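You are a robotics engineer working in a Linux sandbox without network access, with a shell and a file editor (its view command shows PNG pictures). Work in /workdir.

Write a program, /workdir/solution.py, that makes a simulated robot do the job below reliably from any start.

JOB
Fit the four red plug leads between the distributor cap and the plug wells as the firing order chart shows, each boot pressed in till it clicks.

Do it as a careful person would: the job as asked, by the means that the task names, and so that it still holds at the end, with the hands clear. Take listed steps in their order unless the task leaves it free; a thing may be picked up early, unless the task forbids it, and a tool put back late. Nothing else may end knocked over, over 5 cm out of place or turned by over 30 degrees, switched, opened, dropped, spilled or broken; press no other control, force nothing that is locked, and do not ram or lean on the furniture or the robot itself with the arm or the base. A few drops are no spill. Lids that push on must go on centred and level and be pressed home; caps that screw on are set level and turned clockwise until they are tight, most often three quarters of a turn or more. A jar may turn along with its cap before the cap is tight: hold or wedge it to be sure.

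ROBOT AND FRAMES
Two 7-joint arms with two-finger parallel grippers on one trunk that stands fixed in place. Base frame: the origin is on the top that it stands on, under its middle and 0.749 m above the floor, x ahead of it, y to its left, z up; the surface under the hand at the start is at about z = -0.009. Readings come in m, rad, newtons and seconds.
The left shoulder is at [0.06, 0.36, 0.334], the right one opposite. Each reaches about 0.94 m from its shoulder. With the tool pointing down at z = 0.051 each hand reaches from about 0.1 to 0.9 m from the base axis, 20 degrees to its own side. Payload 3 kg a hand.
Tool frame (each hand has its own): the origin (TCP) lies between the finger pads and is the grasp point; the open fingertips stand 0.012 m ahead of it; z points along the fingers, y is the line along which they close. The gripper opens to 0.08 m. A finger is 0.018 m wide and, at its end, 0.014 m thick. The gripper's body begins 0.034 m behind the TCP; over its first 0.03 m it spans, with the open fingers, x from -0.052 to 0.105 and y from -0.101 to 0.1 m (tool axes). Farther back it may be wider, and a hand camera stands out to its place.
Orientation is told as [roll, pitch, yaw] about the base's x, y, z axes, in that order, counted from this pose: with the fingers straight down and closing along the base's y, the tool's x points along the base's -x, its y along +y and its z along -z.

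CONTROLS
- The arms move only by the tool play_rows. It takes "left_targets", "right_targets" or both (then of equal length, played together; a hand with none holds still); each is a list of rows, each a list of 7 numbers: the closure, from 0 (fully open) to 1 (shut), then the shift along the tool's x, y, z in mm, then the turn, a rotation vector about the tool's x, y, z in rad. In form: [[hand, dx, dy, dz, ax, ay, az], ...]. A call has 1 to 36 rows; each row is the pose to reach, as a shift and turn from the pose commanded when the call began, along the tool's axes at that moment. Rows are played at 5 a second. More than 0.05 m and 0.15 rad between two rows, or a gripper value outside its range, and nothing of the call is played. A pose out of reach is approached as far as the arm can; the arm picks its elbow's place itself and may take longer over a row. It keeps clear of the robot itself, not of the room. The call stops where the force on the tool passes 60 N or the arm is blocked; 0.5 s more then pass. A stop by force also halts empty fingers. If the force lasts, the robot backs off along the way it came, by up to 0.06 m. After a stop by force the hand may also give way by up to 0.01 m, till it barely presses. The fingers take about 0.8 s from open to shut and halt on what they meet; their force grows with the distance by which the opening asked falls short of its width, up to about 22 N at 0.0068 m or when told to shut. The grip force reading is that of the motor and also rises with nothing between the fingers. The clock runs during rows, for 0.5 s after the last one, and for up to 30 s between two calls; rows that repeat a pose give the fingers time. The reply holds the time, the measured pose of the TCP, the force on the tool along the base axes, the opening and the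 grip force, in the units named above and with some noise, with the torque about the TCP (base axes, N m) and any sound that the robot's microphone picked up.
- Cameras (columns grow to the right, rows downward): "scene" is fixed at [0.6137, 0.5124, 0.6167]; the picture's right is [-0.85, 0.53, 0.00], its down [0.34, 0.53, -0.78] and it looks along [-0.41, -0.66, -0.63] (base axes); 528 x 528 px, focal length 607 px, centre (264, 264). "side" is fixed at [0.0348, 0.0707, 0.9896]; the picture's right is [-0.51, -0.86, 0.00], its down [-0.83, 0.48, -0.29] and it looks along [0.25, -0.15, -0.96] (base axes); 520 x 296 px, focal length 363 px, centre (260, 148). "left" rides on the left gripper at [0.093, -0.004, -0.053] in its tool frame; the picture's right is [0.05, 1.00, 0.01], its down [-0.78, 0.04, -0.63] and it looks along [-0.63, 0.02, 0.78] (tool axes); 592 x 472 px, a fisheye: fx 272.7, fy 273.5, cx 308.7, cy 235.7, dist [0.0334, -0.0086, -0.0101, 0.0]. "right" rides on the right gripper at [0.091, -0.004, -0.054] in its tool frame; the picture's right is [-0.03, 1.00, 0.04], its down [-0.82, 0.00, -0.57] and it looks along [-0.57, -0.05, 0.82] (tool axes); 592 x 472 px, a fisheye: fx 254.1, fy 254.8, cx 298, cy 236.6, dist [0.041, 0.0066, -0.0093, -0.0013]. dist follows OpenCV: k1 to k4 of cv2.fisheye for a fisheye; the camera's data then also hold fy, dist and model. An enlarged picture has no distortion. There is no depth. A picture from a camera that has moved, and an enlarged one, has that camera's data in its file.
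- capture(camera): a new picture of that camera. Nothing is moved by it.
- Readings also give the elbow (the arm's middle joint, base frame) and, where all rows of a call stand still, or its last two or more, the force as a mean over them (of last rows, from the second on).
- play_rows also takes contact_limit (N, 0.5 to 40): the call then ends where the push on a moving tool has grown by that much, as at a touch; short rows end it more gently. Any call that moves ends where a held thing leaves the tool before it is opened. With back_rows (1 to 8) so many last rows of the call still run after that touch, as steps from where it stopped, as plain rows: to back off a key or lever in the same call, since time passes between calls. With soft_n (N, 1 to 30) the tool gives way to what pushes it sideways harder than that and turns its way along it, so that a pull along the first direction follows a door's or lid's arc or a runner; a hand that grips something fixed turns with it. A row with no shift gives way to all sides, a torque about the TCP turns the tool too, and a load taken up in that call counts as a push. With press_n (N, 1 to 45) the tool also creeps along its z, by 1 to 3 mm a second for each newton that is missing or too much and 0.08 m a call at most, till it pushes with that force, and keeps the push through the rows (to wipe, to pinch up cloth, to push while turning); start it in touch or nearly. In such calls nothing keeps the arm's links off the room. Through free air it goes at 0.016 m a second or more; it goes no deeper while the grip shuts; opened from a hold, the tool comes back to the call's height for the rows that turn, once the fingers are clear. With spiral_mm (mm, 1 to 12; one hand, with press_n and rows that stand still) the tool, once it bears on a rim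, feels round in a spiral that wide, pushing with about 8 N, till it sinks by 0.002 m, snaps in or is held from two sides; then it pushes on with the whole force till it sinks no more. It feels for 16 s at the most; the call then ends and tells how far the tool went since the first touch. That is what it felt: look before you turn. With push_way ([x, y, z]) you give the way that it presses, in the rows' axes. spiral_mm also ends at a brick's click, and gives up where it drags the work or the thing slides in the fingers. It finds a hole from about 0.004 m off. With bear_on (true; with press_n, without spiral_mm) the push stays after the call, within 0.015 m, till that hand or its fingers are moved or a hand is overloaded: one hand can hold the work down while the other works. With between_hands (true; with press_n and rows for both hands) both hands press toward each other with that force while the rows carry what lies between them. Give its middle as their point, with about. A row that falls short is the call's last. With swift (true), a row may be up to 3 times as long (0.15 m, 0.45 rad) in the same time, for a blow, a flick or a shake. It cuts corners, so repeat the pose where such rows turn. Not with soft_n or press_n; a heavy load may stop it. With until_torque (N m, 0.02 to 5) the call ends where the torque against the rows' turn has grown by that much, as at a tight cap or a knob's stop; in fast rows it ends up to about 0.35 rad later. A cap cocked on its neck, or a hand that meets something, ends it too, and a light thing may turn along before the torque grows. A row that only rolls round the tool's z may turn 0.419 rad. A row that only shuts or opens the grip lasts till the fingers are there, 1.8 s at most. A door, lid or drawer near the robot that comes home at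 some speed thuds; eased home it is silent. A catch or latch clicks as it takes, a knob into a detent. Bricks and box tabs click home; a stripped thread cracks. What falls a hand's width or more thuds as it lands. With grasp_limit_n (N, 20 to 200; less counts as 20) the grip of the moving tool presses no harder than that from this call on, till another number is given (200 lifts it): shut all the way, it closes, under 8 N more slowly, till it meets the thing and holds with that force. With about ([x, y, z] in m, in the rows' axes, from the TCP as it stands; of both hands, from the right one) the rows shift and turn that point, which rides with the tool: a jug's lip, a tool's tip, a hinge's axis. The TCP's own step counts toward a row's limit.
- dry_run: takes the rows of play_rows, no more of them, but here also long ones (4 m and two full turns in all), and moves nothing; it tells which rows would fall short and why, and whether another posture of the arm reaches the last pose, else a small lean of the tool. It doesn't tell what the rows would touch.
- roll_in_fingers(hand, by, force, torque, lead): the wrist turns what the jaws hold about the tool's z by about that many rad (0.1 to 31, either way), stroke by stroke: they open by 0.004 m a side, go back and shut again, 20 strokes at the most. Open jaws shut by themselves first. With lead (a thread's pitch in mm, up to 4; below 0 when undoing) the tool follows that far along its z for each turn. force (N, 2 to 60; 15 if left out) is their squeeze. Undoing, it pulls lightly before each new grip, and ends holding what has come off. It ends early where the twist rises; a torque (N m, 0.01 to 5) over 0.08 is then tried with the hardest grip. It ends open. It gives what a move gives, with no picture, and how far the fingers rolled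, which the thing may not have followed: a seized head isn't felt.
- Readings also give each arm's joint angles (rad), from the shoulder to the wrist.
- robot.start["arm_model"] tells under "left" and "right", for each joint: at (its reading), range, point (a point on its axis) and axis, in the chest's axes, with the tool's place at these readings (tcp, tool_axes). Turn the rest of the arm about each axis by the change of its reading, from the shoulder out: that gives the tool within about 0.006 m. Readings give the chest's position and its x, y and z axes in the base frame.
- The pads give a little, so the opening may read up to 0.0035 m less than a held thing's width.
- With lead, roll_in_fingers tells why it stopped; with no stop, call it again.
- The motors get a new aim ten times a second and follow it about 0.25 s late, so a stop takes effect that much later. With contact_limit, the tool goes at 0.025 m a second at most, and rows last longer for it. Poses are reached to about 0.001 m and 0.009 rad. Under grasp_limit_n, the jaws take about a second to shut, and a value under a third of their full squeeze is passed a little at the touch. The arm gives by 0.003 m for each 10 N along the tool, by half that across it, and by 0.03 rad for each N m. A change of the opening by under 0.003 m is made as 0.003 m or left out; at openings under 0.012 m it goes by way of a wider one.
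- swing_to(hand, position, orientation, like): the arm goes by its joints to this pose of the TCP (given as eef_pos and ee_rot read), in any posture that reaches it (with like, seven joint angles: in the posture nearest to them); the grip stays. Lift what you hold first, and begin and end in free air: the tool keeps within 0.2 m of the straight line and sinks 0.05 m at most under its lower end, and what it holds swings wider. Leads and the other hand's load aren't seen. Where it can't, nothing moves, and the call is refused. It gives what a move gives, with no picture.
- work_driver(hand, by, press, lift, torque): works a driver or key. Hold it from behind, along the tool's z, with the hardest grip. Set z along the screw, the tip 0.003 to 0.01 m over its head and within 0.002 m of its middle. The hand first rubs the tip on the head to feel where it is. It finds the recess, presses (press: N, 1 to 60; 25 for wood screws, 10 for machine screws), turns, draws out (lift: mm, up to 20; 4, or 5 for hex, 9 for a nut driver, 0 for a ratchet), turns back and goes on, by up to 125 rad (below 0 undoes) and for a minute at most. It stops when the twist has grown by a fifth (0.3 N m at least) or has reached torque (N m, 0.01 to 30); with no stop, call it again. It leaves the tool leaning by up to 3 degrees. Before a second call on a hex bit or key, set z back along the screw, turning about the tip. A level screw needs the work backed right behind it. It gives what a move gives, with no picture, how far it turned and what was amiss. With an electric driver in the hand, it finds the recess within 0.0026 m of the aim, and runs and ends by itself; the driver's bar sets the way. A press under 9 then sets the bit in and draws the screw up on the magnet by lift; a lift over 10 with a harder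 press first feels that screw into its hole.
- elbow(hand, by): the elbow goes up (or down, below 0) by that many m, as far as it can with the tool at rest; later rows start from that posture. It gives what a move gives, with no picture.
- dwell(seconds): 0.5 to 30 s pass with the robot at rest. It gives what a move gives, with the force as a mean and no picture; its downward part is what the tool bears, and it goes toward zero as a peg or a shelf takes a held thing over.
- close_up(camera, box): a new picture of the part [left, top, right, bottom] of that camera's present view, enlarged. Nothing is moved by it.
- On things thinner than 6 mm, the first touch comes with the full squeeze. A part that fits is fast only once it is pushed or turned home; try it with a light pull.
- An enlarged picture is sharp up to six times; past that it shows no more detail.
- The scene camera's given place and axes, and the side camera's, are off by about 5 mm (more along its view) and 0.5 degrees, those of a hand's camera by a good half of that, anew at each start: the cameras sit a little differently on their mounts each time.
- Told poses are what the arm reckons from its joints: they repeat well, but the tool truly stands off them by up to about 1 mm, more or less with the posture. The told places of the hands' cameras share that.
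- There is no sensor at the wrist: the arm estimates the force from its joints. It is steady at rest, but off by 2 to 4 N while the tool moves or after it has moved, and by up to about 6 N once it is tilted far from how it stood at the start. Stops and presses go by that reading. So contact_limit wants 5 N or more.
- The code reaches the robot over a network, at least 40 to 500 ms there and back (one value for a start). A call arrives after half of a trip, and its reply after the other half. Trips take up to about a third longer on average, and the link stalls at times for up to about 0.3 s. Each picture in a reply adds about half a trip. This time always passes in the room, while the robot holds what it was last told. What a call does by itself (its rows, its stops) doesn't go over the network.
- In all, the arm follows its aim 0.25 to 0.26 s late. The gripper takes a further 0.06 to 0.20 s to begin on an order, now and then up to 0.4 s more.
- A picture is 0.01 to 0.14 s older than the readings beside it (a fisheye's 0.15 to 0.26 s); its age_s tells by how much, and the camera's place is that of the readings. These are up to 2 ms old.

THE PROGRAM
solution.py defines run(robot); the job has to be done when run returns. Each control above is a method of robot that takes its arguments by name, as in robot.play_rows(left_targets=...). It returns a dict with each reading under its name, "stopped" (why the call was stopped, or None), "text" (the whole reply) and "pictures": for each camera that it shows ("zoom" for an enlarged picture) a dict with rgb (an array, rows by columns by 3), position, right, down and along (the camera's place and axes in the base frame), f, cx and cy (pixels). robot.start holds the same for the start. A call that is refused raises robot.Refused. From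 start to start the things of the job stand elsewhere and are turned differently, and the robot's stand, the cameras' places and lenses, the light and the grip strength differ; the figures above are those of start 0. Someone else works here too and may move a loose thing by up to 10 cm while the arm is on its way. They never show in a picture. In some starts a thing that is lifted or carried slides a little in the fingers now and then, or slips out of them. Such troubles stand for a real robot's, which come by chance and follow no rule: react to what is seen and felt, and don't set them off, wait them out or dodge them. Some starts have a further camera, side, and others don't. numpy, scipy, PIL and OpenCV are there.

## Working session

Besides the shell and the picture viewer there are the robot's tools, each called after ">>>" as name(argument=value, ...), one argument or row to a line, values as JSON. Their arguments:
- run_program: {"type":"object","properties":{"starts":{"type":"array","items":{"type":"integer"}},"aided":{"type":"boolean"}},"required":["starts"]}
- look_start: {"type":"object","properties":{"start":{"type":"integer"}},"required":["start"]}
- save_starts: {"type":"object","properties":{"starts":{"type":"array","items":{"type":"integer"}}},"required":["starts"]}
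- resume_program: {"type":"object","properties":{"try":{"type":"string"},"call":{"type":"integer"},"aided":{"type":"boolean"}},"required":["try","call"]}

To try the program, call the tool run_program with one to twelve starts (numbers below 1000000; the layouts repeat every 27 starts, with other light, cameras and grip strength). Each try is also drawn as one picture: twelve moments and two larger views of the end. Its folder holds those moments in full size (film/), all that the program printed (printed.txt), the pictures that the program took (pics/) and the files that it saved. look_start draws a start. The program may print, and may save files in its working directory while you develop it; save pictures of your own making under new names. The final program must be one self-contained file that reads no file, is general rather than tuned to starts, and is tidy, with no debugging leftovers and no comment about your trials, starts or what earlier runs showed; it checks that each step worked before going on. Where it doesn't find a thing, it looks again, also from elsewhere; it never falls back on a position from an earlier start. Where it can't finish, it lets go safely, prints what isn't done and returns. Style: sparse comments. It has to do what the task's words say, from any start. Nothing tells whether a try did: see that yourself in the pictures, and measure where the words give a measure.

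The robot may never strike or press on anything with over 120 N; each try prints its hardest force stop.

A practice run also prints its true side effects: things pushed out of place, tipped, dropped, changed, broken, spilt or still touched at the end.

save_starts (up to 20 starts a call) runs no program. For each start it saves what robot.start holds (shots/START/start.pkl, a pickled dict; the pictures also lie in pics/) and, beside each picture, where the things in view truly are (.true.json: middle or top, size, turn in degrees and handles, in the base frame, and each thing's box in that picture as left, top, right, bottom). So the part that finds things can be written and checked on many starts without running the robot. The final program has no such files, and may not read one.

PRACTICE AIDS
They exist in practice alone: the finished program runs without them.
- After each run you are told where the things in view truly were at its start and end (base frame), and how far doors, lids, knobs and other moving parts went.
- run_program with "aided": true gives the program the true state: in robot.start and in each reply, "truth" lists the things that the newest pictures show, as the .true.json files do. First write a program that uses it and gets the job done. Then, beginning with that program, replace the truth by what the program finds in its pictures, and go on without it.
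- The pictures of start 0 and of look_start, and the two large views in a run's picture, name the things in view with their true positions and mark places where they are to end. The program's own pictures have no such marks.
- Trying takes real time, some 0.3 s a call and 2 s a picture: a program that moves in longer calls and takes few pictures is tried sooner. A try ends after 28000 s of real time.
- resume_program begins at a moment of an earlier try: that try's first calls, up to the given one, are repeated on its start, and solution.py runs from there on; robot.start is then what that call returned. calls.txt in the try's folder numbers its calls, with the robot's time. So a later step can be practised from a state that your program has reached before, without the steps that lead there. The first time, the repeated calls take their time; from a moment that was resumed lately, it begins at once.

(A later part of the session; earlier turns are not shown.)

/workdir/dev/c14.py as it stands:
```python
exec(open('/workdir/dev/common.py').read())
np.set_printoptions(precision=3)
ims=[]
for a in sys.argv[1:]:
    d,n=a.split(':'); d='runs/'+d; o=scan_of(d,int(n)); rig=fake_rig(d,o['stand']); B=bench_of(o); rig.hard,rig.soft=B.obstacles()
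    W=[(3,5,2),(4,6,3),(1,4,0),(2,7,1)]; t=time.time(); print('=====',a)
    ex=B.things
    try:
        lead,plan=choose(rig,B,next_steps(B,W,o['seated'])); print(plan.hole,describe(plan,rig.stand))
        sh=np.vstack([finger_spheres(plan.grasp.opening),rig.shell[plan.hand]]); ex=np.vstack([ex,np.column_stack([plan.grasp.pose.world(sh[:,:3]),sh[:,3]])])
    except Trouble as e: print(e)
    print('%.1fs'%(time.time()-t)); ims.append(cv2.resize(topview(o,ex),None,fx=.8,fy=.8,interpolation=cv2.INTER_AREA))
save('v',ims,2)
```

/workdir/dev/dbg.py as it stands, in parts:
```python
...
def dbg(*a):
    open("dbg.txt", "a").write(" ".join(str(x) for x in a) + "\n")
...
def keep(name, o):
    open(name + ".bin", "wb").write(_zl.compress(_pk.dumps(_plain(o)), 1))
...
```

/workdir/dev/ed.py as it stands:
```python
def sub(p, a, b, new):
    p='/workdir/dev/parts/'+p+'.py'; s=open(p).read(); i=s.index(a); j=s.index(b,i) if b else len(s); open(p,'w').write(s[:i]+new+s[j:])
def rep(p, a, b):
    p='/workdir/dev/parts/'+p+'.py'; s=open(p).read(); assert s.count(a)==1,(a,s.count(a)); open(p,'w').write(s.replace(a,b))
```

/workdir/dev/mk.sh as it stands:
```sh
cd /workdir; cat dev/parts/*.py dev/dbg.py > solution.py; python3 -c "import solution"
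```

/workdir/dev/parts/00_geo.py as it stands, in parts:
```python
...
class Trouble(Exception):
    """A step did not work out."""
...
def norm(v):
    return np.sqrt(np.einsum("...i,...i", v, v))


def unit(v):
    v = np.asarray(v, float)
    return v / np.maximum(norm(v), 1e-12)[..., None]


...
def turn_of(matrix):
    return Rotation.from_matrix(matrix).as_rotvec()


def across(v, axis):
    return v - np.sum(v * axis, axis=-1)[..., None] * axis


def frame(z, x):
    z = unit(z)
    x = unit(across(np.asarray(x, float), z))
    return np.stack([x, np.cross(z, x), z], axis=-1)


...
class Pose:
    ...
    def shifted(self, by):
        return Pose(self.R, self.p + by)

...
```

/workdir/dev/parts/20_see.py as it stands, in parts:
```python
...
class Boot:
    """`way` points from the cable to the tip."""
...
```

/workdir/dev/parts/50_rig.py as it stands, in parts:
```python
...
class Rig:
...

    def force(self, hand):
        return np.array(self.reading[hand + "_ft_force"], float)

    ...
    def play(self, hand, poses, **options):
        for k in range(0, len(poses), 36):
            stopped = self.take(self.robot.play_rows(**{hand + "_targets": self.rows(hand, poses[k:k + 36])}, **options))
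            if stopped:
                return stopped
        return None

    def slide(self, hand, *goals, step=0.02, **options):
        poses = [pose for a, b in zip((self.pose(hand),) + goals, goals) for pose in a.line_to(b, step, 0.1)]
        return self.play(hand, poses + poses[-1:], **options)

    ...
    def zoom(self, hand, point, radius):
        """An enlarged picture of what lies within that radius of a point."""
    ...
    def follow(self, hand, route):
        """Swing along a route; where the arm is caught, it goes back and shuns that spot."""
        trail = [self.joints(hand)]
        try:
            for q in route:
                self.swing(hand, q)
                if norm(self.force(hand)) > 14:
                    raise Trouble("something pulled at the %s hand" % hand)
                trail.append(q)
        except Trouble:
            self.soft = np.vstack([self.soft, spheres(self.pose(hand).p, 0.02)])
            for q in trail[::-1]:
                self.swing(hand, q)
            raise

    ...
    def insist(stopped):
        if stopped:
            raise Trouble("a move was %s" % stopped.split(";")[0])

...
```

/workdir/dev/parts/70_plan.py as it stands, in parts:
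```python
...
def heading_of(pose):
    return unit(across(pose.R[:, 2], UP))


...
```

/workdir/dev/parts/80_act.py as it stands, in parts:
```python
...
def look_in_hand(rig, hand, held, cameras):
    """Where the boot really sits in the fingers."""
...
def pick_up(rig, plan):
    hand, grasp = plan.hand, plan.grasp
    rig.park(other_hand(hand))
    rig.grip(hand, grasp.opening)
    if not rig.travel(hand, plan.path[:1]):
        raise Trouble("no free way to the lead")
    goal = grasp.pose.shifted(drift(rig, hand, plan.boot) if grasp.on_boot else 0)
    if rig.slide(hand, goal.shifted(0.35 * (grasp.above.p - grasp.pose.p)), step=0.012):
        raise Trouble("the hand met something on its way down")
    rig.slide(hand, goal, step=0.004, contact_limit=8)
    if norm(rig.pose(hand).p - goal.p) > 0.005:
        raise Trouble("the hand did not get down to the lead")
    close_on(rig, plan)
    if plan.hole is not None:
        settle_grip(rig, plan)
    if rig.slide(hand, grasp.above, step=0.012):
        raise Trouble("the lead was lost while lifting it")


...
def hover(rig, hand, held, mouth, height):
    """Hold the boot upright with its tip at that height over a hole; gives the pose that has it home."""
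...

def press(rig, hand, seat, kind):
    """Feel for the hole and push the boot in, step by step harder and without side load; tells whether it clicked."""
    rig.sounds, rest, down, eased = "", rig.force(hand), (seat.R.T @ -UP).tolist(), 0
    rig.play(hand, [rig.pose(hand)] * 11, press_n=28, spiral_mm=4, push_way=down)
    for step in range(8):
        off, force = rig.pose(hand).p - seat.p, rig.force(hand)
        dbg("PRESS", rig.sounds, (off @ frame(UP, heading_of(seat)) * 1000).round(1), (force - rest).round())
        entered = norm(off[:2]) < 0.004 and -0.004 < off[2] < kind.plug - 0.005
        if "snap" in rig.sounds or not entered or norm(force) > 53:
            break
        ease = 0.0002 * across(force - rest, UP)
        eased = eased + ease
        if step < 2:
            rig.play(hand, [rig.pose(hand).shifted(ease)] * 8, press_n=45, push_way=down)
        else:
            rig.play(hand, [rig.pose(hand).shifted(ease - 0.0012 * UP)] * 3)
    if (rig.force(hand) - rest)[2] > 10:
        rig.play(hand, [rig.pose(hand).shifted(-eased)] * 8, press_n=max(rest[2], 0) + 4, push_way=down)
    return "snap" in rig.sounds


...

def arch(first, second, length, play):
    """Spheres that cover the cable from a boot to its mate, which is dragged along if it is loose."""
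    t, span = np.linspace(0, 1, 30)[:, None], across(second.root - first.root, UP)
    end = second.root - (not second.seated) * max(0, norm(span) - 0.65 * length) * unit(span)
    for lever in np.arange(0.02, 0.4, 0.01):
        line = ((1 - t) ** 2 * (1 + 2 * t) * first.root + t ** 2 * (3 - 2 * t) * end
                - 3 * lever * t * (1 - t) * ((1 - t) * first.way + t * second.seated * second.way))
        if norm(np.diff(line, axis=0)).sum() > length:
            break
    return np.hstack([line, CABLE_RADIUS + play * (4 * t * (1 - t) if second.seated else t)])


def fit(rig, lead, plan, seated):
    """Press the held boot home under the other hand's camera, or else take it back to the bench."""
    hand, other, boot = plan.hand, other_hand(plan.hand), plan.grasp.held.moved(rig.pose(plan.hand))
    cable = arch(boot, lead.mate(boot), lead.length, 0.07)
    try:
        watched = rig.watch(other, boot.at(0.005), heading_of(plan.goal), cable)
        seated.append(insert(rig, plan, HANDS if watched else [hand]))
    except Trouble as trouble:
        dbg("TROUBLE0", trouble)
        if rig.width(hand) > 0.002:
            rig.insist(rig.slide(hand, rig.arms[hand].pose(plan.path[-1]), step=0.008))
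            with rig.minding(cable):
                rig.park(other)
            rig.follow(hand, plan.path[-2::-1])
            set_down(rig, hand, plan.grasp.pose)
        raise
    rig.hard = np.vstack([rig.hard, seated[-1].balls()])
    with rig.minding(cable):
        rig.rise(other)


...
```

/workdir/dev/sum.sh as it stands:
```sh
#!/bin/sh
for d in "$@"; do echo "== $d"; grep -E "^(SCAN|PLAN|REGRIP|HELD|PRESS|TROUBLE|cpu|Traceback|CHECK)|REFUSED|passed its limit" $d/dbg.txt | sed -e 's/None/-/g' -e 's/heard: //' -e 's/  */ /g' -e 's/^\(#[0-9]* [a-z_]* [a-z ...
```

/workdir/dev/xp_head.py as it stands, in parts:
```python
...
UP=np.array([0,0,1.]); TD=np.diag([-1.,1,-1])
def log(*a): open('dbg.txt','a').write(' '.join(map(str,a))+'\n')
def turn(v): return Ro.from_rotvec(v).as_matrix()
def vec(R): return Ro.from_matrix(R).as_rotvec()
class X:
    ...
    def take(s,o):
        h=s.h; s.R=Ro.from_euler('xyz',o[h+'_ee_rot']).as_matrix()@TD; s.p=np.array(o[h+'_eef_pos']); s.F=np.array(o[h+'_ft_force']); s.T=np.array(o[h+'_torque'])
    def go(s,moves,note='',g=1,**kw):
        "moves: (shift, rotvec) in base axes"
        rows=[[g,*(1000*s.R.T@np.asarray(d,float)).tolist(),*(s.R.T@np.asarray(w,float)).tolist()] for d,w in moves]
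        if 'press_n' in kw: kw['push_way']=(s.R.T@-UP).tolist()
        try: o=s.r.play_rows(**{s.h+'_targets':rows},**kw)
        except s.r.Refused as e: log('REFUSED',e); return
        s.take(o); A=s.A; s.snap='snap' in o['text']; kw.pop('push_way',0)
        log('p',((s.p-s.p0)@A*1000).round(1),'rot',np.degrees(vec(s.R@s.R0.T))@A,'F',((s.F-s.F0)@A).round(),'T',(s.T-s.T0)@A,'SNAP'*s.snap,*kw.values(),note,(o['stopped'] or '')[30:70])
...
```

```bash
cd /workdir && cat dev/xp_head.py - > solution.py <<'EOF'
def run(robot):
    x=X(robot,'left'); A=x.A; tip=A@[0.004,0,-0.052]; mid=A@[0.004,0,-0.042]
    for err in ([2.5,0,0],[0,2.5,0],[-2,-2,0]):
        log('ERR',err); Rt=turn(A@np.radians(err))@x.R0; e=A@np.radians(err)
        for _ in range(2):
            d=x.p0-np.cross(e,tip)-x.p; w=vec(Rt@x.R.T)
            x.go([(d*k/6,w*k/6) for k in (1,2,3,4,5,6,6)])
        F0,T0=x.F,x.T
        x.go([(Z,Z)]*11,press_n=12,spiral_mm=4)
        for F in (12,20,27,33,39,45,45,45,45,45):
            f=x.F-F0; t=(x.T-T0-np.cross(mid,f))*[1,1,0]
            n=np.linalg.norm(t); Rt=turn(0.03*t*max(0,1-0.1/n))@Rt
            w=vec(Rt@x.R.T)*[1,1,0]; side=f*[1,1,0]
            x.go([(-np.cross(w,mid)+0.00012*side,w)]*8,(t@A),press_n=F)
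            if x.snap: break
        for F in (4,-8,-15,-21,-27,-33,-39,-45):
            f=x.F-F0; w=vec(Rt@x.R.T)*[1,1,0]; side=f*[1,1,0]
            import builtins
            rows=[[1,*(1000*x.R.T@(-np.cross(w,mid)+0.00012*side)).tolist(),*(x.R.T@w).tolist()]]*6
            o=robot.play_rows(left_targets=rows,press_n=abs(F),push_way=(x.R.T@(-np.sign(F)*UP)).tolist()); x.take(o)
            log('  pull',F,((x.p-x.p0)@A*1000).round(1),((x.F-F0)@A).round(),o['stopped'])
            if x.p[2]>x.p0[2]-0.003: break
EOF
```

```text
(no output)
```

>>> resume_program(
  try="014_start1",
  call=122,
)

```text
start 1: the program ran to its end; ended at 316 s after 57 calls; force stops 0; side effects: ig lead2 well is still touched; picture: runs/016_start1/film.png
truly, at the start (base frame, m): plug lead middle [0.169, 0.145, 0.001]; short lead boot middle [0.19, 0.361, 0.004], turned -6.0 degrees; long lead boot middle [0.143, -0.084, 0.006], turned -6.0 degrees; plug lead middle [0.271, 0.138, 0.004]; short lead boot middle [0.334, 0.346, 0.004], turned -18.0 degrees; long lead boot middle [0.206, -0.083, 0.006], turned -26.0 degrees; plug lead middle [0.252, 0.029, 0.001]; short lead boot middle [0.227, 0.244, 0.004], turned 3.0 degrees; long lead boot middle [0.274, -0.198, 0.006], turned -1.0 degrees; plug lead middle [0.329, -0.003, 0.001]; short lead boot middle [0.337, 0.214, 0.004], turned -2.0 degrees; long lead boot middle [0.318, -0.233, 0.006], turned -2.0 degrees; firing order chart middle [0.625, 0.2, 0.134], turned -75.0 degrees; shimmed tappet middle [0.432, -0.29, 0.009], turned -40.0 degrees; shimmed tappet middle [0.496, -0.342, 0.009], turned -124.0 degrees; shimmed tappet middle [0.377, -0.315, 0.009], turned -133.0 degrees
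truly, at the end (base frame, m): plug lead middle [0.169, 0.145, 0.001]; short lead boot middle [0.19, 0.361, 0.004], turned -6.0 degrees; long lead boot middle [0.143, -0.084, 0.006], turned -6.0 degrees; plug lead middle [0.437, 0.076, 0.184]; short lead boot middle [0.443, 0.189, 0.086], turned 60.0 degrees; long lead boot middle [0.428, -0.034, 0.063], turned 91.0 degrees; plug lead middle [0.253, 0.029, 0.001]; short lead boot middle [0.227, 0.244, 0.004], turned 3.0 degrees; long lead boot middle [0.274, -0.198, 0.006], turned -1.0 degrees; plug lead middle [0.329, -0.003, 0.001]; long lead boot middle [0.318, -0.233, 0.006], turned -2.0 degrees; shimmed tappet middle [0.432, -0.29, 0.009], turned -40.0 degrees; shimmed tappet middle [0.377, -0.315, 0.009], turned -133.0 degrees; shimmed tappet middle [0.496, -0.342, 0.009], turned -124.0 degrees; camshaft middle [0.408, -0.429, 0.036], turned -178.0 degrees; firing order chart middle [0.625, 0.2, 0.134], turned -75.0 degrees
```

```bash
cd /workdir && cat $(ls -dt runs/* | head -1)/dbg.txt | sed 's/  */ /g' | cut -c1-130
```

```text
ERR [2.5, 0, 0]
p [ 0.4 -2.3 0.3] rot [2.15 0.08 0.07] F [-0. -1. -1.] T [ 0.09 -0.06 -0.02] 
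p [ 0.5 -2.3 0.2] rot [ 2.46 0.06 -0.21] F [-1. -0. -1.] T [ 0.03 -0.19 -0.04] 
p [ -0.5 -3.2 -15.3] rot [ 2.46 0.06 -0.21] F [ 1. -2. 0.] T [ 0.07 -0.08 0.16] 12 4 it sank and bears again, or is held fro
p [ -0.7 -3.2 -15.4] rot [ 2.56 -0.18 -0.3 ] F [ 1. -0. 8.] T [ 0.15 -0.1 0.18] 12 [0.11 0.23 0. ] 
p [ -0.2 -3.3 -15.7] rot [ 2.66 0.45 -0.17] F [-3. 3. 16.] T [-0.13 -0.14 0.09] 20 [0.13 0.22 0. ] 
p [ -0.4 -2.9 -16.9] rot [ 2.34 0.35 -0.29] F [-4. 4. 20.] T [-0.03 -0.23 0.08] 27 [-0.3 0.06 0. ] 
p [ -0.7 -2.9 -18.2] rot [ 2.11 0.07 -0.38] F [-3. 2. 27.] T [-0.12 -0.3 0.07] 33 [-0.23 -0.04 0. ] 
p [ -0.7 -2.4 -20.6] rot [ 1.8 0.26 -0.39] F [-2. 3. 34.] T [-0.08 -0.51 0.04] 39 [-0.26 -0.08 0. ] 
p [ -0.9 -2.3 -22.7] rot [ 1.65 0.03 -0.45] F [-2. 4. 40.] T [-0.11 -0.53 0.03] 45 [-0.26 -0.2 0. ] 
p [ -0.9 -2. -24.2] rot [ 1.16 -0.01 -0.63] F [-2. 2. 40.] T [-0.06 -0.28 0.04] 45 [-0.35 -0.22 0. ] 
p [ -0.6 -1.8 -24.8] rot [ 1.16 -0.01 -0.63] F [-1. 1. 40.] T [-0.06 -0.29 0.04] 45 [-0.18 0.05 0. ] 
p [ -0.7 -1.6 -32.5] rot [ 0.84 -0. -0.29] F [-1. 0. 33.] T [ 0.06 -0.25 0.01] 45 [-0.15 0.06 0. ] 
p [ -0.7 -1.3 -34.6] rot [ 0.74 -0.12 -0.37] F [-1. 2. 41.] T [-0. -0.17 0.01] SNAP 45 [0.01 0.11 0. ] 
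 pull 4 [ -0.3 -1.3 -34.6] [ 2. -6. 0.] None
 pull -8 [ -0.4 -1.4 -34.6] [ 4. -6. -11.] None
 pull -15 [ -0.5 -1.5 -34.5] [ 2. -7. -19.] None
 pull -21 [ -0.7 -1.5 -34.5] [ 2. -5. -24.] None
 pull -27 [ -0.7 -1.4 -34.4] [ 1. -3. -29.] None
 pull -33 [ -0.8 -1.6 -27.3] [ -3. 1. -29.] None
 pull -39 [-0.9 -2.6 1.2] [ 1. -1. 0.] None
ERR [0, 2.5, 0]
p [ 1.1 -0.2 -1.1] rot [0.35 2.69 0.27] F [-0. -1. 0.] T [ 0.03 -0.04 0. ] 
p [ 2.2 0.9 -0.2] rot [-0.16 2.58 -0.24] F [1. 0. 0.] T [-0.03 -0.02 -0.12] 
p [ 0.9 -0.4 -16. ] rot [-0.45 1.89 -0.31] F [-1. -2. 1.] T [ 0.08 -0.29 0.22] 12 4 it sank and bears again, or is held fro
p [ 1.2 -1.5 -16.1] rot [ 0.51 2. -0.29] F [-1. 1. 10.] T [ 0.19 -0.24 0.22] 12 [ 0.2 -0.34 0. ] 
p [ 0.6 -1.6 -21.4] rot [ 0.68 1.49 -0.24] F [-0. 3. 16.] T [ 0.2 -0.14 0.26] 20 [ 0.2 -0.24 0. ] 
p [ 0.5 -1.3 -22.8] rot [ 0.36 1.32 -0.35] F [-0. 4. 24.] T [ 0.27 -0.16 0.29] 27 [ 0.13 -0.09 0. ] 
p [ 0.3 -1.2 -28.3] rot [ 0.39 1.43 -0.42] F [ 1. -0. 23.] T [ 0.17 -0.32 0.29] 33 [ 0.14 -0.08 0. ] 
p [ 0.2 -1.4 -29.8] rot [ 0.72 1.2 -0.48] F [-1. 5. 34.] T [ 0.12 -0.37 0.28] 39 [ 0.21 -0.19 0. ] 
p [ 0.1 -1.2 -34.4] rot [ 0.65 1.2 -0.62] F [-2. 3. 36.] T [ 0.12 -0.36 0.32] SNAP 45 [-0.06 -0.26 0. ] 
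 pull 4 [ 0.3 -1.2 -34.3] [-0. -5. 1.] None
 pull -8 [ 0.3 -1.2 -34.3] [ 2. -4. -13.] None
 pull -15 [ 0.3 -1.2 -34.3] [ 3. -6. -20.] None
 pull -21 [ 0.2 -1.3 -34.3] [ -3. 0. -26.] None
 pull -27 [ -0. -1.4 -34.2] [ -3. 1. -29.] None
 pull -33 [ 0.1 -1.4 -34.1] [ -3. 1. -36.] None
 pull -39 [ 0.2 -1.3 -33.8] [ -1. -2. -42.] None
 pull -45 [ 0.1 -1.5 -32.6] [ -1. -5. -47.] None
ERR [-2, -2, 0]
p [-4.6 1. 12.3] rot [-1.24 -2.94 -0.44] F [-0. -1. -1.] T [ 0.08 -0.15 0.03] 
p [-1.6 0.7 0.1] rot [-2.4 -1.98 0.08] F [-1. -2. -1.] T [ 0.19 -0.17 0.26] 
p [ -2.2 0.6 -14.9] rot [-1.62 -1.53 -0.02] F [-1. -0. -2.] T [ 0.03 -0.17 -0.02] 12 4 it sank and bears again, or is held fro
p [ -2.7 0.6 -15.1] rot [-1.62 -2.22 -0.02] F [-1. -1. 9.] T [ 0.34 -0.13 0.04] 12 [-0.25 -0.01 0. ] 
p [ -2.4 0.7 -15.9] rot [-1.77 -1.94 -0.25] F [-1. -1. 16.] T [ 0.56 -0.04 -0.02] 20 [0.11 0.07 0. ] 
p [ -2.4 0.5 -16.8] rot [-1.57 -1.93 -0.15] F [-1. -0. 22.] T [ 0.65 0.03 -0.01] 27 [0.32 0.19 0. ] 
p [ -2.1 0.4 -17.6] rot [-1.55 -1.47 0.02] F [-1. 0. 27.] T [ 0.67 -0.01 0.04] 33 [0.38 0.3 0. ] 
p [ -1.8 -0. -19.9] rot [-1.26 -1.23 -0.2 ] F [-1. 1. 33.] T [ 0.5 -0.02 0.02] 39 [0.39 0.26 0. ] 
p [ -1.7 -0.1 -22.3] rot [-0.92 -1.22 -0.43] F [-2. -1. 40.] T [ 0.36 -0.11 0.11] 45 [0.16 0.27 0. ] 
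p [ -1.2 -0.4 -24.2] rot [-0.87 -0.47 -0.22] F [-1. -0. 40.] T [ 0.18 -0.21 0.1 ] 45 [0.12 0.19 0. ] 
p [ -1.1 -0.5 -32.9] rot [-0.38 -0.4 -0.27] F [-2. -1. 32.] T [ 0.11 -0.42 0.21] 45 [-0.09 0.1 0. ] 
p [ -1. -0.6 -34.7] rot [-0.31 -0.4 -0.29] F [-1. -1. 40.] T [ 0.21 -0.32 0.25] SNAP 45 [-0.12 -0.18 0. ] 
 pull 4 [ -0.5 -0.3 -34.6] [ 3. -8. 0.] None
 pull -8 [ -0.7 -0.2 -34.6] [ 3. -8. -12.] None
 pull -15 [ -0.7 -0.4 -34.6] [ 2. -6. -18.] None
 pull -21 [ -0.9 -0.4 -34.6] [ 2. -4. -22.] None
 pull -27 [ -0.9 -0.3 -34.6] [ 3. -6. -28.] None
 pull -33 [ -0.9 -0.4 -34.4] [ 2. -4. -36.] None
 pull -39 [ -1.1 -0.5 -34. ] [ 0. -5. -41.] None
 pull -45 [ -1.1 -0.6 -33.4] [ 2. -4. -46.] None
```

```bash
cd /workdir && cat > /tmp/e.py <<'EOF'
exec(open('dev/ed.py').read())
sub('80_act','def press(','def arch(','''def bear_on(rig, hand, held, seat, rest, forces):
    """Push on a boot in its hole with one force after the other, or pull (below 0), yielding to side loads and tilt."""
    upright = seat.R
    for force in forces:
        pose, (load, torque) = rig.pose(hand), rig.wrench(hand) - rest
        lever = pose.R @ held.at(0.3 * held.kind.plug)
        tilt = across(torque - np.cross(lever, load), UP)
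        upright = turn(0.035 * max(0, norm(tilt) - 0.1) * unit(tilt)) @ upright
        spin = across(turn_of(upright @ pose.R.T), UP)
        goal = Pose(turn(spin) @ pose.R, pose.p - np.cross(spin, lever) + 0.00013 * across(load, UP))
        rig.play(hand, [goal] * 8, press_n=abs(force), push_way=(pose.R.T @ -UP * np.sign(force)).tolist())
        A = frame(UP, heading_of(seat))
        dbg("PRESS", force, rig.sounds, ((rig.pose(hand).p - seat.p) @ A * 1000).round(1), np.degrees(turn_of(rig.pose(hand).R @ seat.R.T) @ A)[:2].round(1), ((rig.wrench(hand) - rest)[0] @ A).round())
        yield rig.pose(hand).p[2] - seat.p[2]


def press(rig, hand, held, seat):
    """Feel for the hole and push the boot in till it clicks, or else draw it out again; tells whether it clicked."""
    rig.sounds, rest = "", rig.wrench(hand)
    rig.play(hand, [rig.pose(hand)] * 11, press_n=12, spiral_mm=4, push_way=(seat.R.T @ -UP).tolist())
    off = rig.pose(hand).p - seat.p
    dbg("PRESS0", rig.sounds, (off @ frame(UP, heading_of(seat)) * 1000).round(1))
    if "snap" not in rig.sounds and norm(off[:2]) < 0.005 and off[2] < held.kind.plug - 0.003:
        for _ in bear_on(rig, hand, held, seat, rest, [14, 21, 27, 33, 39] + [45] * 6):
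            if "snap" in rig.sounds:
                break
        for height in bear_on(rig, hand, held, seat, rest, [4, -4, -10, -10, -16, -16, -22, -28, -34, -40]):
            if "snap" in rig.sounds or height > held.kind.plug:
                break
    return "snap" in rig.sounds


def insert(rig, plan, cameras):
    hand, held, mouth = plan.hand, plan.grasp.held, rig.stand.holes[plan.hole]
    for _ in range(3):
        held = look_in_hand(rig, hand, held, cameras)
        if norm(rig.pose(hand).R @ held.way + UP) > 0.06:
            hover(rig, hand, held, mouth, 0.04)
            held = look_in_hand(rig, hand, held, cameras)
        seat = hover(rig, hand, held, mouth, 0.003)
        if press(rig, hand, held, seat):
            keep("home%03d" % len(rig.robot.calls), ([rig.zoom(c, mouth + 0.012 * UP, 0.04) for c in cameras], plan.hole))
            return Boot(held.kind, mouth - held.kind.plug * UP, -UP, 1.0, plan.hole)
        keep("fail%03d" % len(rig.robot.calls), [rig.zoom(c, mouth, 0.045) for c in cameras])
        pose = rig.pose(hand)
        clear = pose.shifted((seat.p[2] - pose.p[2] + held.kind.plug + 0.04) * UP)
        rig.insist(rig.slide(hand, clear, step=0.005, contact_limit=20))
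    raise Trouble("the boot did not click")


''')
rep('50_rig','''    def force(self, hand):
        return np.array(self.reading[hand + "_ft_force"], float)''','''    def wrench(self, hand):
        return np.array([self.reading[hand + "_ft_force"], self.reading[hand + "_torque"]], float)''')
rep('50_rig','norm(self.force(hand)) > 14','norm(self.wrench(hand)[0]) > 14')
rep('80_act','plan.path[-1]), step=0.008))','plan.path[-1]), step=0.005, contact_limit=20))')
rep('80_act','if rig.slide(hand, grasp.above, step=0.012):','if rig.slide(hand, grasp.above, step=0.005, contact_limit=15):')
EOF
python3 /tmp/e.py; sh dev/mk.sh; sh dev/sum.sh runs/014_start10 runs/014_start22 | grep -v -E "^(CHECK|PRESS)"
```

```text
== runs/014_start10
SCAN 0 6 s0.75 l0.74 s0.72 s0.71 l0.70 s0.68 l0.67 l0.58 [(-, -, 0.389, 0), (-, -, 0.393, 0), (-, -, 0.391, 0), (-, -, 0.392, 0)]
PLAN 0 h5 short [-0.082 0.241 0.007] [0.11 0.99 0.04] l c3.3 g0.9 sl57 ro1 sk15 az-57 #52
HELD 1 0.31 tip [-0.3 4.2 2.4] tilt [-0.9 5.6]
HELD 2 0.44 tip [0.4 1.8 2.1] tilt [0.7 1.4]
SCAN 1 6 s0.76 l0.75 s0.73 l0.71 s0.68 l0.67 l0.59 [(5, -, 0.392, 0), (-, -, 0.392, 0), (-, -, 0.392, 0), (-, -, 0.392, 0)]
PLAN 1 h2 long [-0.058 -0.146 0.042] [-0.45 -0.41 -0.79] l c4.2 g0.9 sl64 ro-12 sk-15 az-6 #100
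HELD 1 0.50 tip [ 0.6 -3.7 -0.8] tilt [ 0.2 -3.7]
HELD 2 0.51 tip [ 0.2 -12.8 -3.1] tilt [ 0.2 -12.5]
TROUBLE0 the boot cannot be brought upright over its hole
TROUBLE the boot cannot be brought upright over its hole
SCAN 2 6 s0.77 l0.74 l0.73 s0.73 l0.70 s0.69 l0.57 [(5, -, 0.395, 0), (-, -, 0.393, 0), (-, -, 0.391, 0), (-, -, 0.391, 0)]
PLAN 2 h2 long [-0.07 -0.138 0.042] [-0.47 -0.34 -0.82] r c4.4 g0.8 sl50 ro-9 sk0 az22 #155
HELD 1 0.51 tip [-0.9 1.2 -0.2] tilt [-1.2 0.5]
HELD 2 0.49 tip [-0.9 -1.6 0.4] tilt [-0.8 -0.3]
SCAN 3 6 l0.76 s0.75 l0.73 s0.69 s0.64 l0.60 [(5, 2, 0.394, 0), (-, -, 0.391, 0), (-, -, 0.391, 0), (-, -, 0.391, 0)]
PLAN 3 h6 short [-0.144 0.05 0.009] [0.1 0.99 0.05] r c7.0 g1.9 sl50 ro8 sk0 az45 #214
HELD 1 0.22 tip [-1. -0.7 0.1] tilt [-0.5 -3. ]
HELD 2 0.46 tip [-0.5 -0. 0.7] tilt [-0.8 -0. ]
SCAN 4 6 l0.77 l0.75 l0.72 s0.71 s0.65 [(5, 2, 0.395, 0), (6, -, 0.393, 0), (-, -, 0.392, 0), (-, -, 0.391, 0)]
PLAN 4 h3 long [-0.189 0.031 0.041] [-0.05 -0.76 -0.64] l c4.6 g0.9 sl64 ro21 sk15 az6 #262
HELD 1 0.48 tip [ 2.3 -6.9 -0.7] tilt [ 2.5 -6.8]
#277 swing_to REFUSED it found no way there; nothing moved
HELD 2 0.57 tip [ 1.6 -6.4 0.4] tilt [ 1.1 -5.7]
HELD 2 0.51 tip [-0.3 0. -0.2] tilt [-0.2 0.1]
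#302 swing_to REFUSED it found no way there; nothing moved
#304 swing_to REFUSED it found no way there; nothing moved
#306 swing_to REFUSED it found no way there; nothing moved
SCAN 5 6 s0.73 l0.71 s0.70 l0.65 [(5, 2, 0.393, 0), (6, 3, 0.396, 0), (-, -, 0.393, 0), (-, -, 0.394, 0)]
PLAN 5 h- short [-0.178 0.219 0.006] [ 0.11 0.99 -0.01] l c6.7 g1.4 sl128 ro0 sk25 az-90 #326
SCAN 6 6 l0.77 l0.72 s0.69 s0.65 [(5, 2, 0.396, 0), (6, 3, 0.395, 0), (-, -, 0.391, 0), (-, -, 0.391, 0)]
PLAN 6 h4 short [-0.175 0.301 0.008] [-0.18 0.98 0.11] l c4.9 g1.5 sl50 ro3 sk28 az-70 #365
HELD 1 0.29 tip [1.3 1.3 5.2] tilt [0.5 1.6]
REGRIP 5.2
HELD 1 0.29 tip [0.8 0.6 9.6] tilt [-0. -1.6]
REGRIP 9.6
HELD 2 0.55 tip [3.4 3.8 7.4] tilt [5.5 4.5]
HELD 2 0.55 tip [ 0. 2.2 -0.4] tilt [-0.5 5.8]
SCAN 7 6 l0.77 l0.72 s0.66 [(5, 2, 0.391, 0), (6, 3, 0.394, 0), (4, -, 0.391, 0), (-, -, 0.393, 0)]
PLAN 7 h0 long [-0.138 -0.114 0.04 ] [-0.63 -0.06 -0.77] r c3.5 g0.0 sl50 ro0 sk0 az12 #426
HELD 1 0.60 tip [ 0.7 -0.3 -0.1] tilt [ 0.5 -0.2]
HELD 2 0.44 tip [-0.6 0.9 0.7] tilt [-1.1 3. ]
SCAN 8 6 l0.72 s0.68 [(5, 2, 0.397, 0), (6, 3, 0.395, 0), (4, 0, 0.396, 0), (-, -, 0.389, 0)]
PLAN 8 h- short [-0.271 0.233 0.008] [ 0. 1. -0.01] l c18.6 g2.3 sl128 ro-1 sk50 az-92 #482
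SCAN 9 6 l0.76 s0.70 [(5, 2, 0.397, 0), (6, 3, 0.396, 0), (4, 0, 0.396, 0), (-, -, 0.392, 0)]
PLAN 9 h- short [-0.15 0.253 0.008] [-0.27 0.96 0.03] l c17.1 g1.5 sl128 ro1 sk25 az-78 #522
SCAN 10 6 l0.77 s0.66 [(5, 2, 0.396, 0), (6, 3, 0.398, 0), (4, 0, 0.395, 0), (-, -, 0.393, 0)]
PLAN 10 h- short [-0.22 0.335 0.005] [-0.13 0.99 0.07] l c15.8 g1.5 sl128 ro2 sk25 az-90 #561
SCAN 11 6 l0.79 s0.64 [(5, 2, 0.395, 0), (6, 3, 0.395, 0), (4, 0, 0.394, 0), (-, -, 0.394, 0)]
PLAN 11 h- short [-0.1 0.363 0.005] [0.12 0.99 0.08] l c14.4 g0.3 sl90 ro0 sk0 az82 #600
SCAN 12 6 l0.79 s0.65 [(5, 2, 0.395, 0), (6, 3, 0.394, 0), (4, 0, 0.396, 0), (-, -, 0.39, 0)]
PLAN 12 h7 short [-0.08 0.389 0.009] [ 0.28 0.96 -0.01] l c12.7 g0.6 sl57 ro-8 sk0 az70 #643
HELD 1 0.21 tip [-1. -0.8 0.4] tilt [-0.8 -2.1]
TROUBLE the lead was lost while lifting it
SCAN 13 6 l0.80 s0.66 [(5, 2, 0.395, 0), (6, 3, 0.394, 0), (4, 0, 0.393, 0), (-, -, 0.39, 0)]
PLAN 13 h7 short [-0.071 0.392 0.01 ] [ 0.37 0.93 -0.04] l c14.7 g2.4 sl57 ro0 sk0 az70 #676
HELD 1 0.24 tip [-0.4 -1.8 0.1] tilt [-0.8 -4.3]
HELD 1 0.30 tip [-0.4 1.9 -0.8] tilt [0.6 1.8]
HELD 1 0.39 tip [ 0.8 0.4 -0.4] tilt [ 0.2 -3.3]
HELD 1 0.33 tip [-0.3 -0.3 0.8] tilt [-1.8 -2.4]
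TROUBLE0 a move was stopped in row 9 (left hand): the force on the tool changed by as much as was asked
TROUBLE a move was stopped in row 9 (left hand): the force on the tool changed by as much as was asked
SCAN 14 6 l0.77 s0.66 [(5, 2, 0.391, 0), (4, 0, 0.394, 0), (-, -, 0.391, 0)]
PLAN 14 h- short [-0.071 0.393 0.009] [0.36 0.93 0.01] l c29.5 g1.9 sl90 ro0 sk3 az-103 #734
SCAN 15 6 l0.79 s0.66 [(5, 2, 0.389, 0), (6, 3, 0.391, 0), (4, 0, 0.392, 0), (-, -, 0.391, 0)]
PLAN 15 h- short [-0.142 0.393 0.008] [0.23 0.97 0.04] l c33.7 g0.3 sl90 ro0 sk0 az79 #775
SCAN 16 6 l0.79 s0.66 [(5, 2, 0.393, 0), (6, 3, 0.383, 0), (4, 0, 0.396, 0), (-, -, 0.391, 0)]
TROUBLE no way to take the next boot
SCAN 17 6 l0.79 s0.66 [(5, 2, 0.388, 0), (6, 3, 0.384, 0), (4, 0, 0.394, 0), (-, -, 0.392, 0)]
PLAN 17 h- short [-0.099 0.39 0.007] [ 0.26 0.96 -0.01] l c35.5 g0.3 sl90 ro0 sk0 az83 #836
SCAN 18 6 l0.79 s0.66 [(5, 2, 0.389, 0), (6, 3, 0.389, 0), (4, 0, 0.393, 0), (-, -, 0.392, 0)]
PLAN 18 h7 short [-0.181 0.361 0.009] [ 0.08 1. -0.01] l c31.6 g0.8 sl50 ro0 sk0 az45 #879
HELD 1 0.22 tip [-0.3 -0.6 0.4] tilt [-0.4 -2.1]
HELD 1 0.44 tip [ 1.1 2.3 -0.5] tilt [0.7 0.3]
TROUBLE0 the boot cannot be brought upright over its hole
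TROUBLE the boot cannot be brought upright over its hole
SCAN 19 6 l0.78 s0.64 [(5, 2, 0.39, 0), (6, 3, 0.393, 0), (4, 0, 0.39, 0), (-, -, 0.392, 0)]
PLAN 19 h- short [-0.182 0.361 0.01 ] [ 0.03 1. -0.02] l c32.4 g1.5 sl90 ro0 sk0 az88 #931
cpu 544 rssMB 561
== runs/014_start22
SCAN 0 6 l0.69 l0.67 l0.66 l0.63 s0.57 s0.55 s0.53 s0.45 [(-, -, 0.392, 0), (-, -, 0.394, 0), (-, -, 0.393, 0), (-, -, 0.393, 0)]
PLAN 0 h5 short [-0.176 0.308 0.007] [-0.45 0.89 0.03] r c6.3 g1.4 sl57 ro0 sk0 az17 #48
HELD 1 0.25 tip [-0.4 0.7 -0.9] tilt [-0.7 1.3]
HELD 2 0.42 tip [ 1. 1.9 -1.1] tilt [0.7 2.4]
SCAN 1 6 l0.68 l0.67 l0.65 s0.64 s0.63 s0.51 l0.47 [(5, -, 0.395, 0), (-, -, 0.393, 0), (-, -, 0.393, 0), (-, -, 0.393, 0)]
PLAN 1 h2 long [-0.154 -0.097 0.039] [-0.16 -0.58 -0.8 ] l c1.4 g0.0 sl50 ro0 sk0 az45 #97
HELD 1 0.50 tip [-0.8 -4.1 0.7] tilt [-0.7 -2.3]
HELD 2 0.60 tip [-0.7 3.4 11.6] tilt [-0.9 -0.4]
SCAN 2 6 l0.69 l0.68 l0.63 s0.62 s0.62 s0.50 [(5, 2, 0.395, 0), (-, -, 0.393, 0), (-, -, 0.394, 0), (-, -, 0.392, 0)]
PLAN 2 h- short [-0.109 0.302 0.008] [-0.57 0.82 -0.01] r c9.8 g3.0 sl69 ro0 sk8 az92 #145
SCAN 3 6 l0.69 l0.68 s0.57 l0.55 s0.53 s0.40 [(5, 2, 0.394, 0), (-, -, 0.392, 0), (-, -, 0.39, 0)]
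PLAN 3 h- short [-0.169 0.195 0.011] [-0.39 0.92 0.03] l c11.8 g5.7 sl89 ro0 sk6 az96 #184
SCAN 4 6 l0.65 s0.62 l0.61 s0.59 s0.55 l0.55 [(5, 2, 0.395, 0), (-, -, 0.393, 0), (-, -, 0.394, 5), (-, -, 0.393, 0)]
PLAN 4 h6 short [-0.241 -0.026 0.006] [-0.48 0.87 0.03] l c3.8 g0.4 sl57 ro0 sk0 az45 #222
HELD 1 0.24 tip [-1.1 0.5 0. ] tilt [-0.5 1. ]
HELD 1 0.46 tip [-0.1 2.2 0.3] tilt [-0.4 5.2]
HELD 1 0.50 tip [-0.4 -0.3 -0.1] tilt [-0.2 0.9]
SCAN 5 6 l0.66 s0.62 l0.59 l0.57 s0.55 [(5, 2, 0.395, 0), (6, -, 0.392, 0), (-, -, 0.394, 0), (-, -, 0.394, 3)]
PLAN 5 h3 long [-0.293 0.028 0.031] [-0.65 -0.55 -0.53] l c2.8 g0.9 sl57 ro26 sk15 az36 #267
HELD 1 0.19 tip [-1.1 -5.6 3.1] tilt [-0.7 -6.2]
HELD 2 0.43 tip [ -0.2 -14.2 1.9] tilt [ -0.1 -13.4]
TROUBLE0 the boot cannot be brought upright over its hole
TROUBLE the boot cannot be brought upright over its hole
SCAN 6 6 l0.68 s0.62 l0.59 l0.58 s0.58 [(5, 2, 0.394, 0), (6, -, 0.394, 0), (-, -, 0.395, 0), (-, -, 0.394, 3)]
PLAN 6 h3 long [-0.289 0.015 0.032] [-0.59 -0.56 -0.59] l c4.5 g2.6 sl50 ro24 sk0 az45 #319
HELD 1 0.40 tip [ 0. -0.9 -0.5] tilt [0.1 0.3]
HELD 2 0.44 tip [ 0. -2.3 -0.5] tilt [ 0.2 -1.5]
#350 swing_to REFUSED it found no way there; nothing moved
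SCAN 7 6 s0.63 l0.62 s0.60 l0.50 [(5, 2, 0.395, 0), (6, 3, 0.395, 0), (-, -, 0.393, 0), (-, -, 0.394, 4)]
PLAN 7 h4 short [-0.164 0.271 0.009] [-0.63 0.78 -0.02] r c4.5 g1.2 sl57 ro1 sk-28 az22 #371
HELD 1 0.21 tip [-1.6 -0.4 2.7] tilt [-1.1 -2.3]
HELD 2 0.35 tip [-0.1 -3. 3.6] tilt [-1.1 -3.1]
SCAN 8 6 s0.65 l0.62 l0.51 [(5, 2, 0.394, 0), (6, 3, 0.394, 0), (4, -, 0.394, 0), (-, -, 0.393, 0)]
PLAN 8 h0 long [-0.068 -0.172 0.039] [ 0.24 -0.67 -0.7 ] l c2.2 g0.5 sl64 ro-21 sk0 az6 #421
HELD 1 0.46 tip [-1.6 -0.4 -0.2] tilt [-1.5 1.4]
HELD 2 0.49 tip [-1.2 -0.7 -0.6] tilt [-1.3 1.3]
SCAN 9 6 s0.61 l0.57 [(5, 2, 0.394, 0), (6, 3, 0.407, 0), (4, 0, 0.392, 0), (-, -, 0.394, 0)]
PLAN 9 h7 short [-0.132 0.195 0.005] [-0.5 0.87 0.02] r c4.9 g2.1 sl64 ro0 sk-28 az12 #472
HELD 1 0.20 tip [-2.3 2. 5.4] tilt [-1.5 3.4]
REGRIP 5.5
HELD 1 0.21 tip [-1.3 1.2 2.5] tilt [-0.2 2.1]
HELD 2 0.34 tip [ 0.7 -11.7 1. ] tilt [ 0.6 -20.7]
TROUBLE0 the boot cannot be brought upright over its hole
TROUBLE the boot cannot be brought upright over its hole
SCAN 10 6 l0.64 s0.63 [(5, 2, 0.393, 0), (6, 3, 0.394, 0), (4, 0, 0.394, 0), (-, -, 0.393, 0)]
PLAN 10 h7 short [-0.135 0.207 0.008] [-0.34 0.94 -0.01] r c5.9 g3.4 sl64 ro0 sk-15 az17 #533
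HELD 1 0.19 tip [-1.4 -1.2 1.6] tilt [-0.5 -3.6]
HELD 2 0.37 tip [0.4 1.3 1.5] tilt [0.6 0.2]
SCAN 11 6 l0.53 [(5, 2, 0.394, 0), (6, 3, 0.395, 0), (7, -, 0.394, 0)]
PLAN 11 h1 long [-0.067 -0.195 0.039] [-0.09 -0.7 -0.71] l c1.8 g0.0 sl64 ro0 sk0 az6 #584
HELD 1 0.39 tip [ 1.5 -1. -0.5] tilt [ 1.5 -0. ]
HELD 2 0.52 tip [ 1.2 -1.8 0.1] tilt [1.2 0.6]
SCAN 12 6 [(5, 2, 0.396, 0), (4, 1, 0.451, 0), (7, 3, 0.439, 0)]
cpu 229 rssMB 569
```

```bash
cd /workdir && python3 dev/c14.py 014_start10:8 014_start10:12 2>&1 | cut -c1-150 | tail -12; ls runs/014_start10/film
```

```text
  plan left short [0.251 0.668 0.002] grasps 13 seats [5, 4, 2, 2, 4, 5, 2, 4, 5]
  plan right short [0.251 0.668 0.002] grasps 13 seats [5, 3, 2, 2, 3, 5, 2, 3, 5]
  plan left short [0.35  0.626 0.002] grasps 15 seats [5, 4, 2, 2, 5, 5, 2, 2, 5, 5, 2]
  plan right short [0.35  0.626 0.002] grasps 15 seats [5, 3, 2, 2, 5, 5, 2, 2, 5, 5, 2]
  plan left short [0.33  0.629 0.002] grasps 15 seats [2, 5, 4, 2, 5, 5, 2, 2, 5, 5, 2]
  plan right short [0.33  0.629 0.002] grasps 15 seats [2, 5, 3, 2, 5, 5, 2, 2, 5, 5, 2]
  plan left short [0.309 0.631 0.002] grasps 15 seats [5, 4, 2, 2, 5, 5, 2, 2, 4, 5]
  plan right short [0.309 0.631 0.002] grasps 15 seats [5, 3, 2, 2, 5, 5, 2, 2, 3, 5]
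  shift left 654 [3, 3, 3, 3, 3, 3, 3, 3]
  shift right 654 [3, 3, 3, 3, 3, 3, 3, 3]
7 l c13.3 g1.1 sl57 ro-8 sk-15 az70
29.8s
00_0s.png
01_50s.png
02_98s.png
03_171s.png
04_252s.png
05_392s.png
06_556s.png
07_815s.png
08_998s.png
09_1232s.png
10_1458s.png
11_1726s.png
```

View /workdir/dev/v.png

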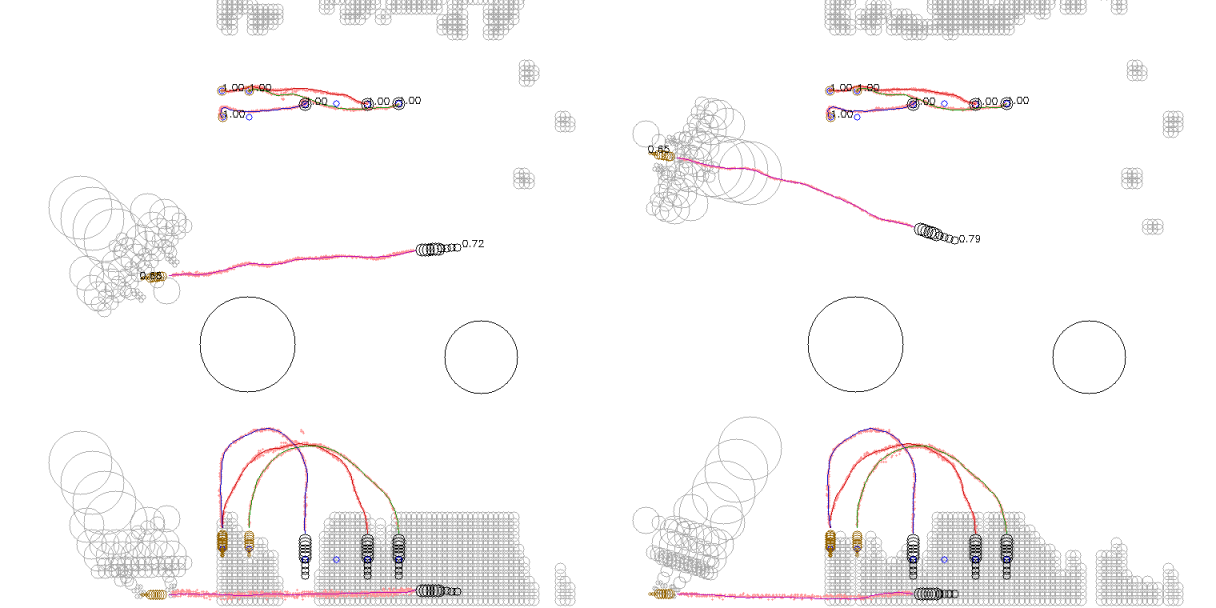

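View /workdir/runs/014_start10/film/07_815s.png

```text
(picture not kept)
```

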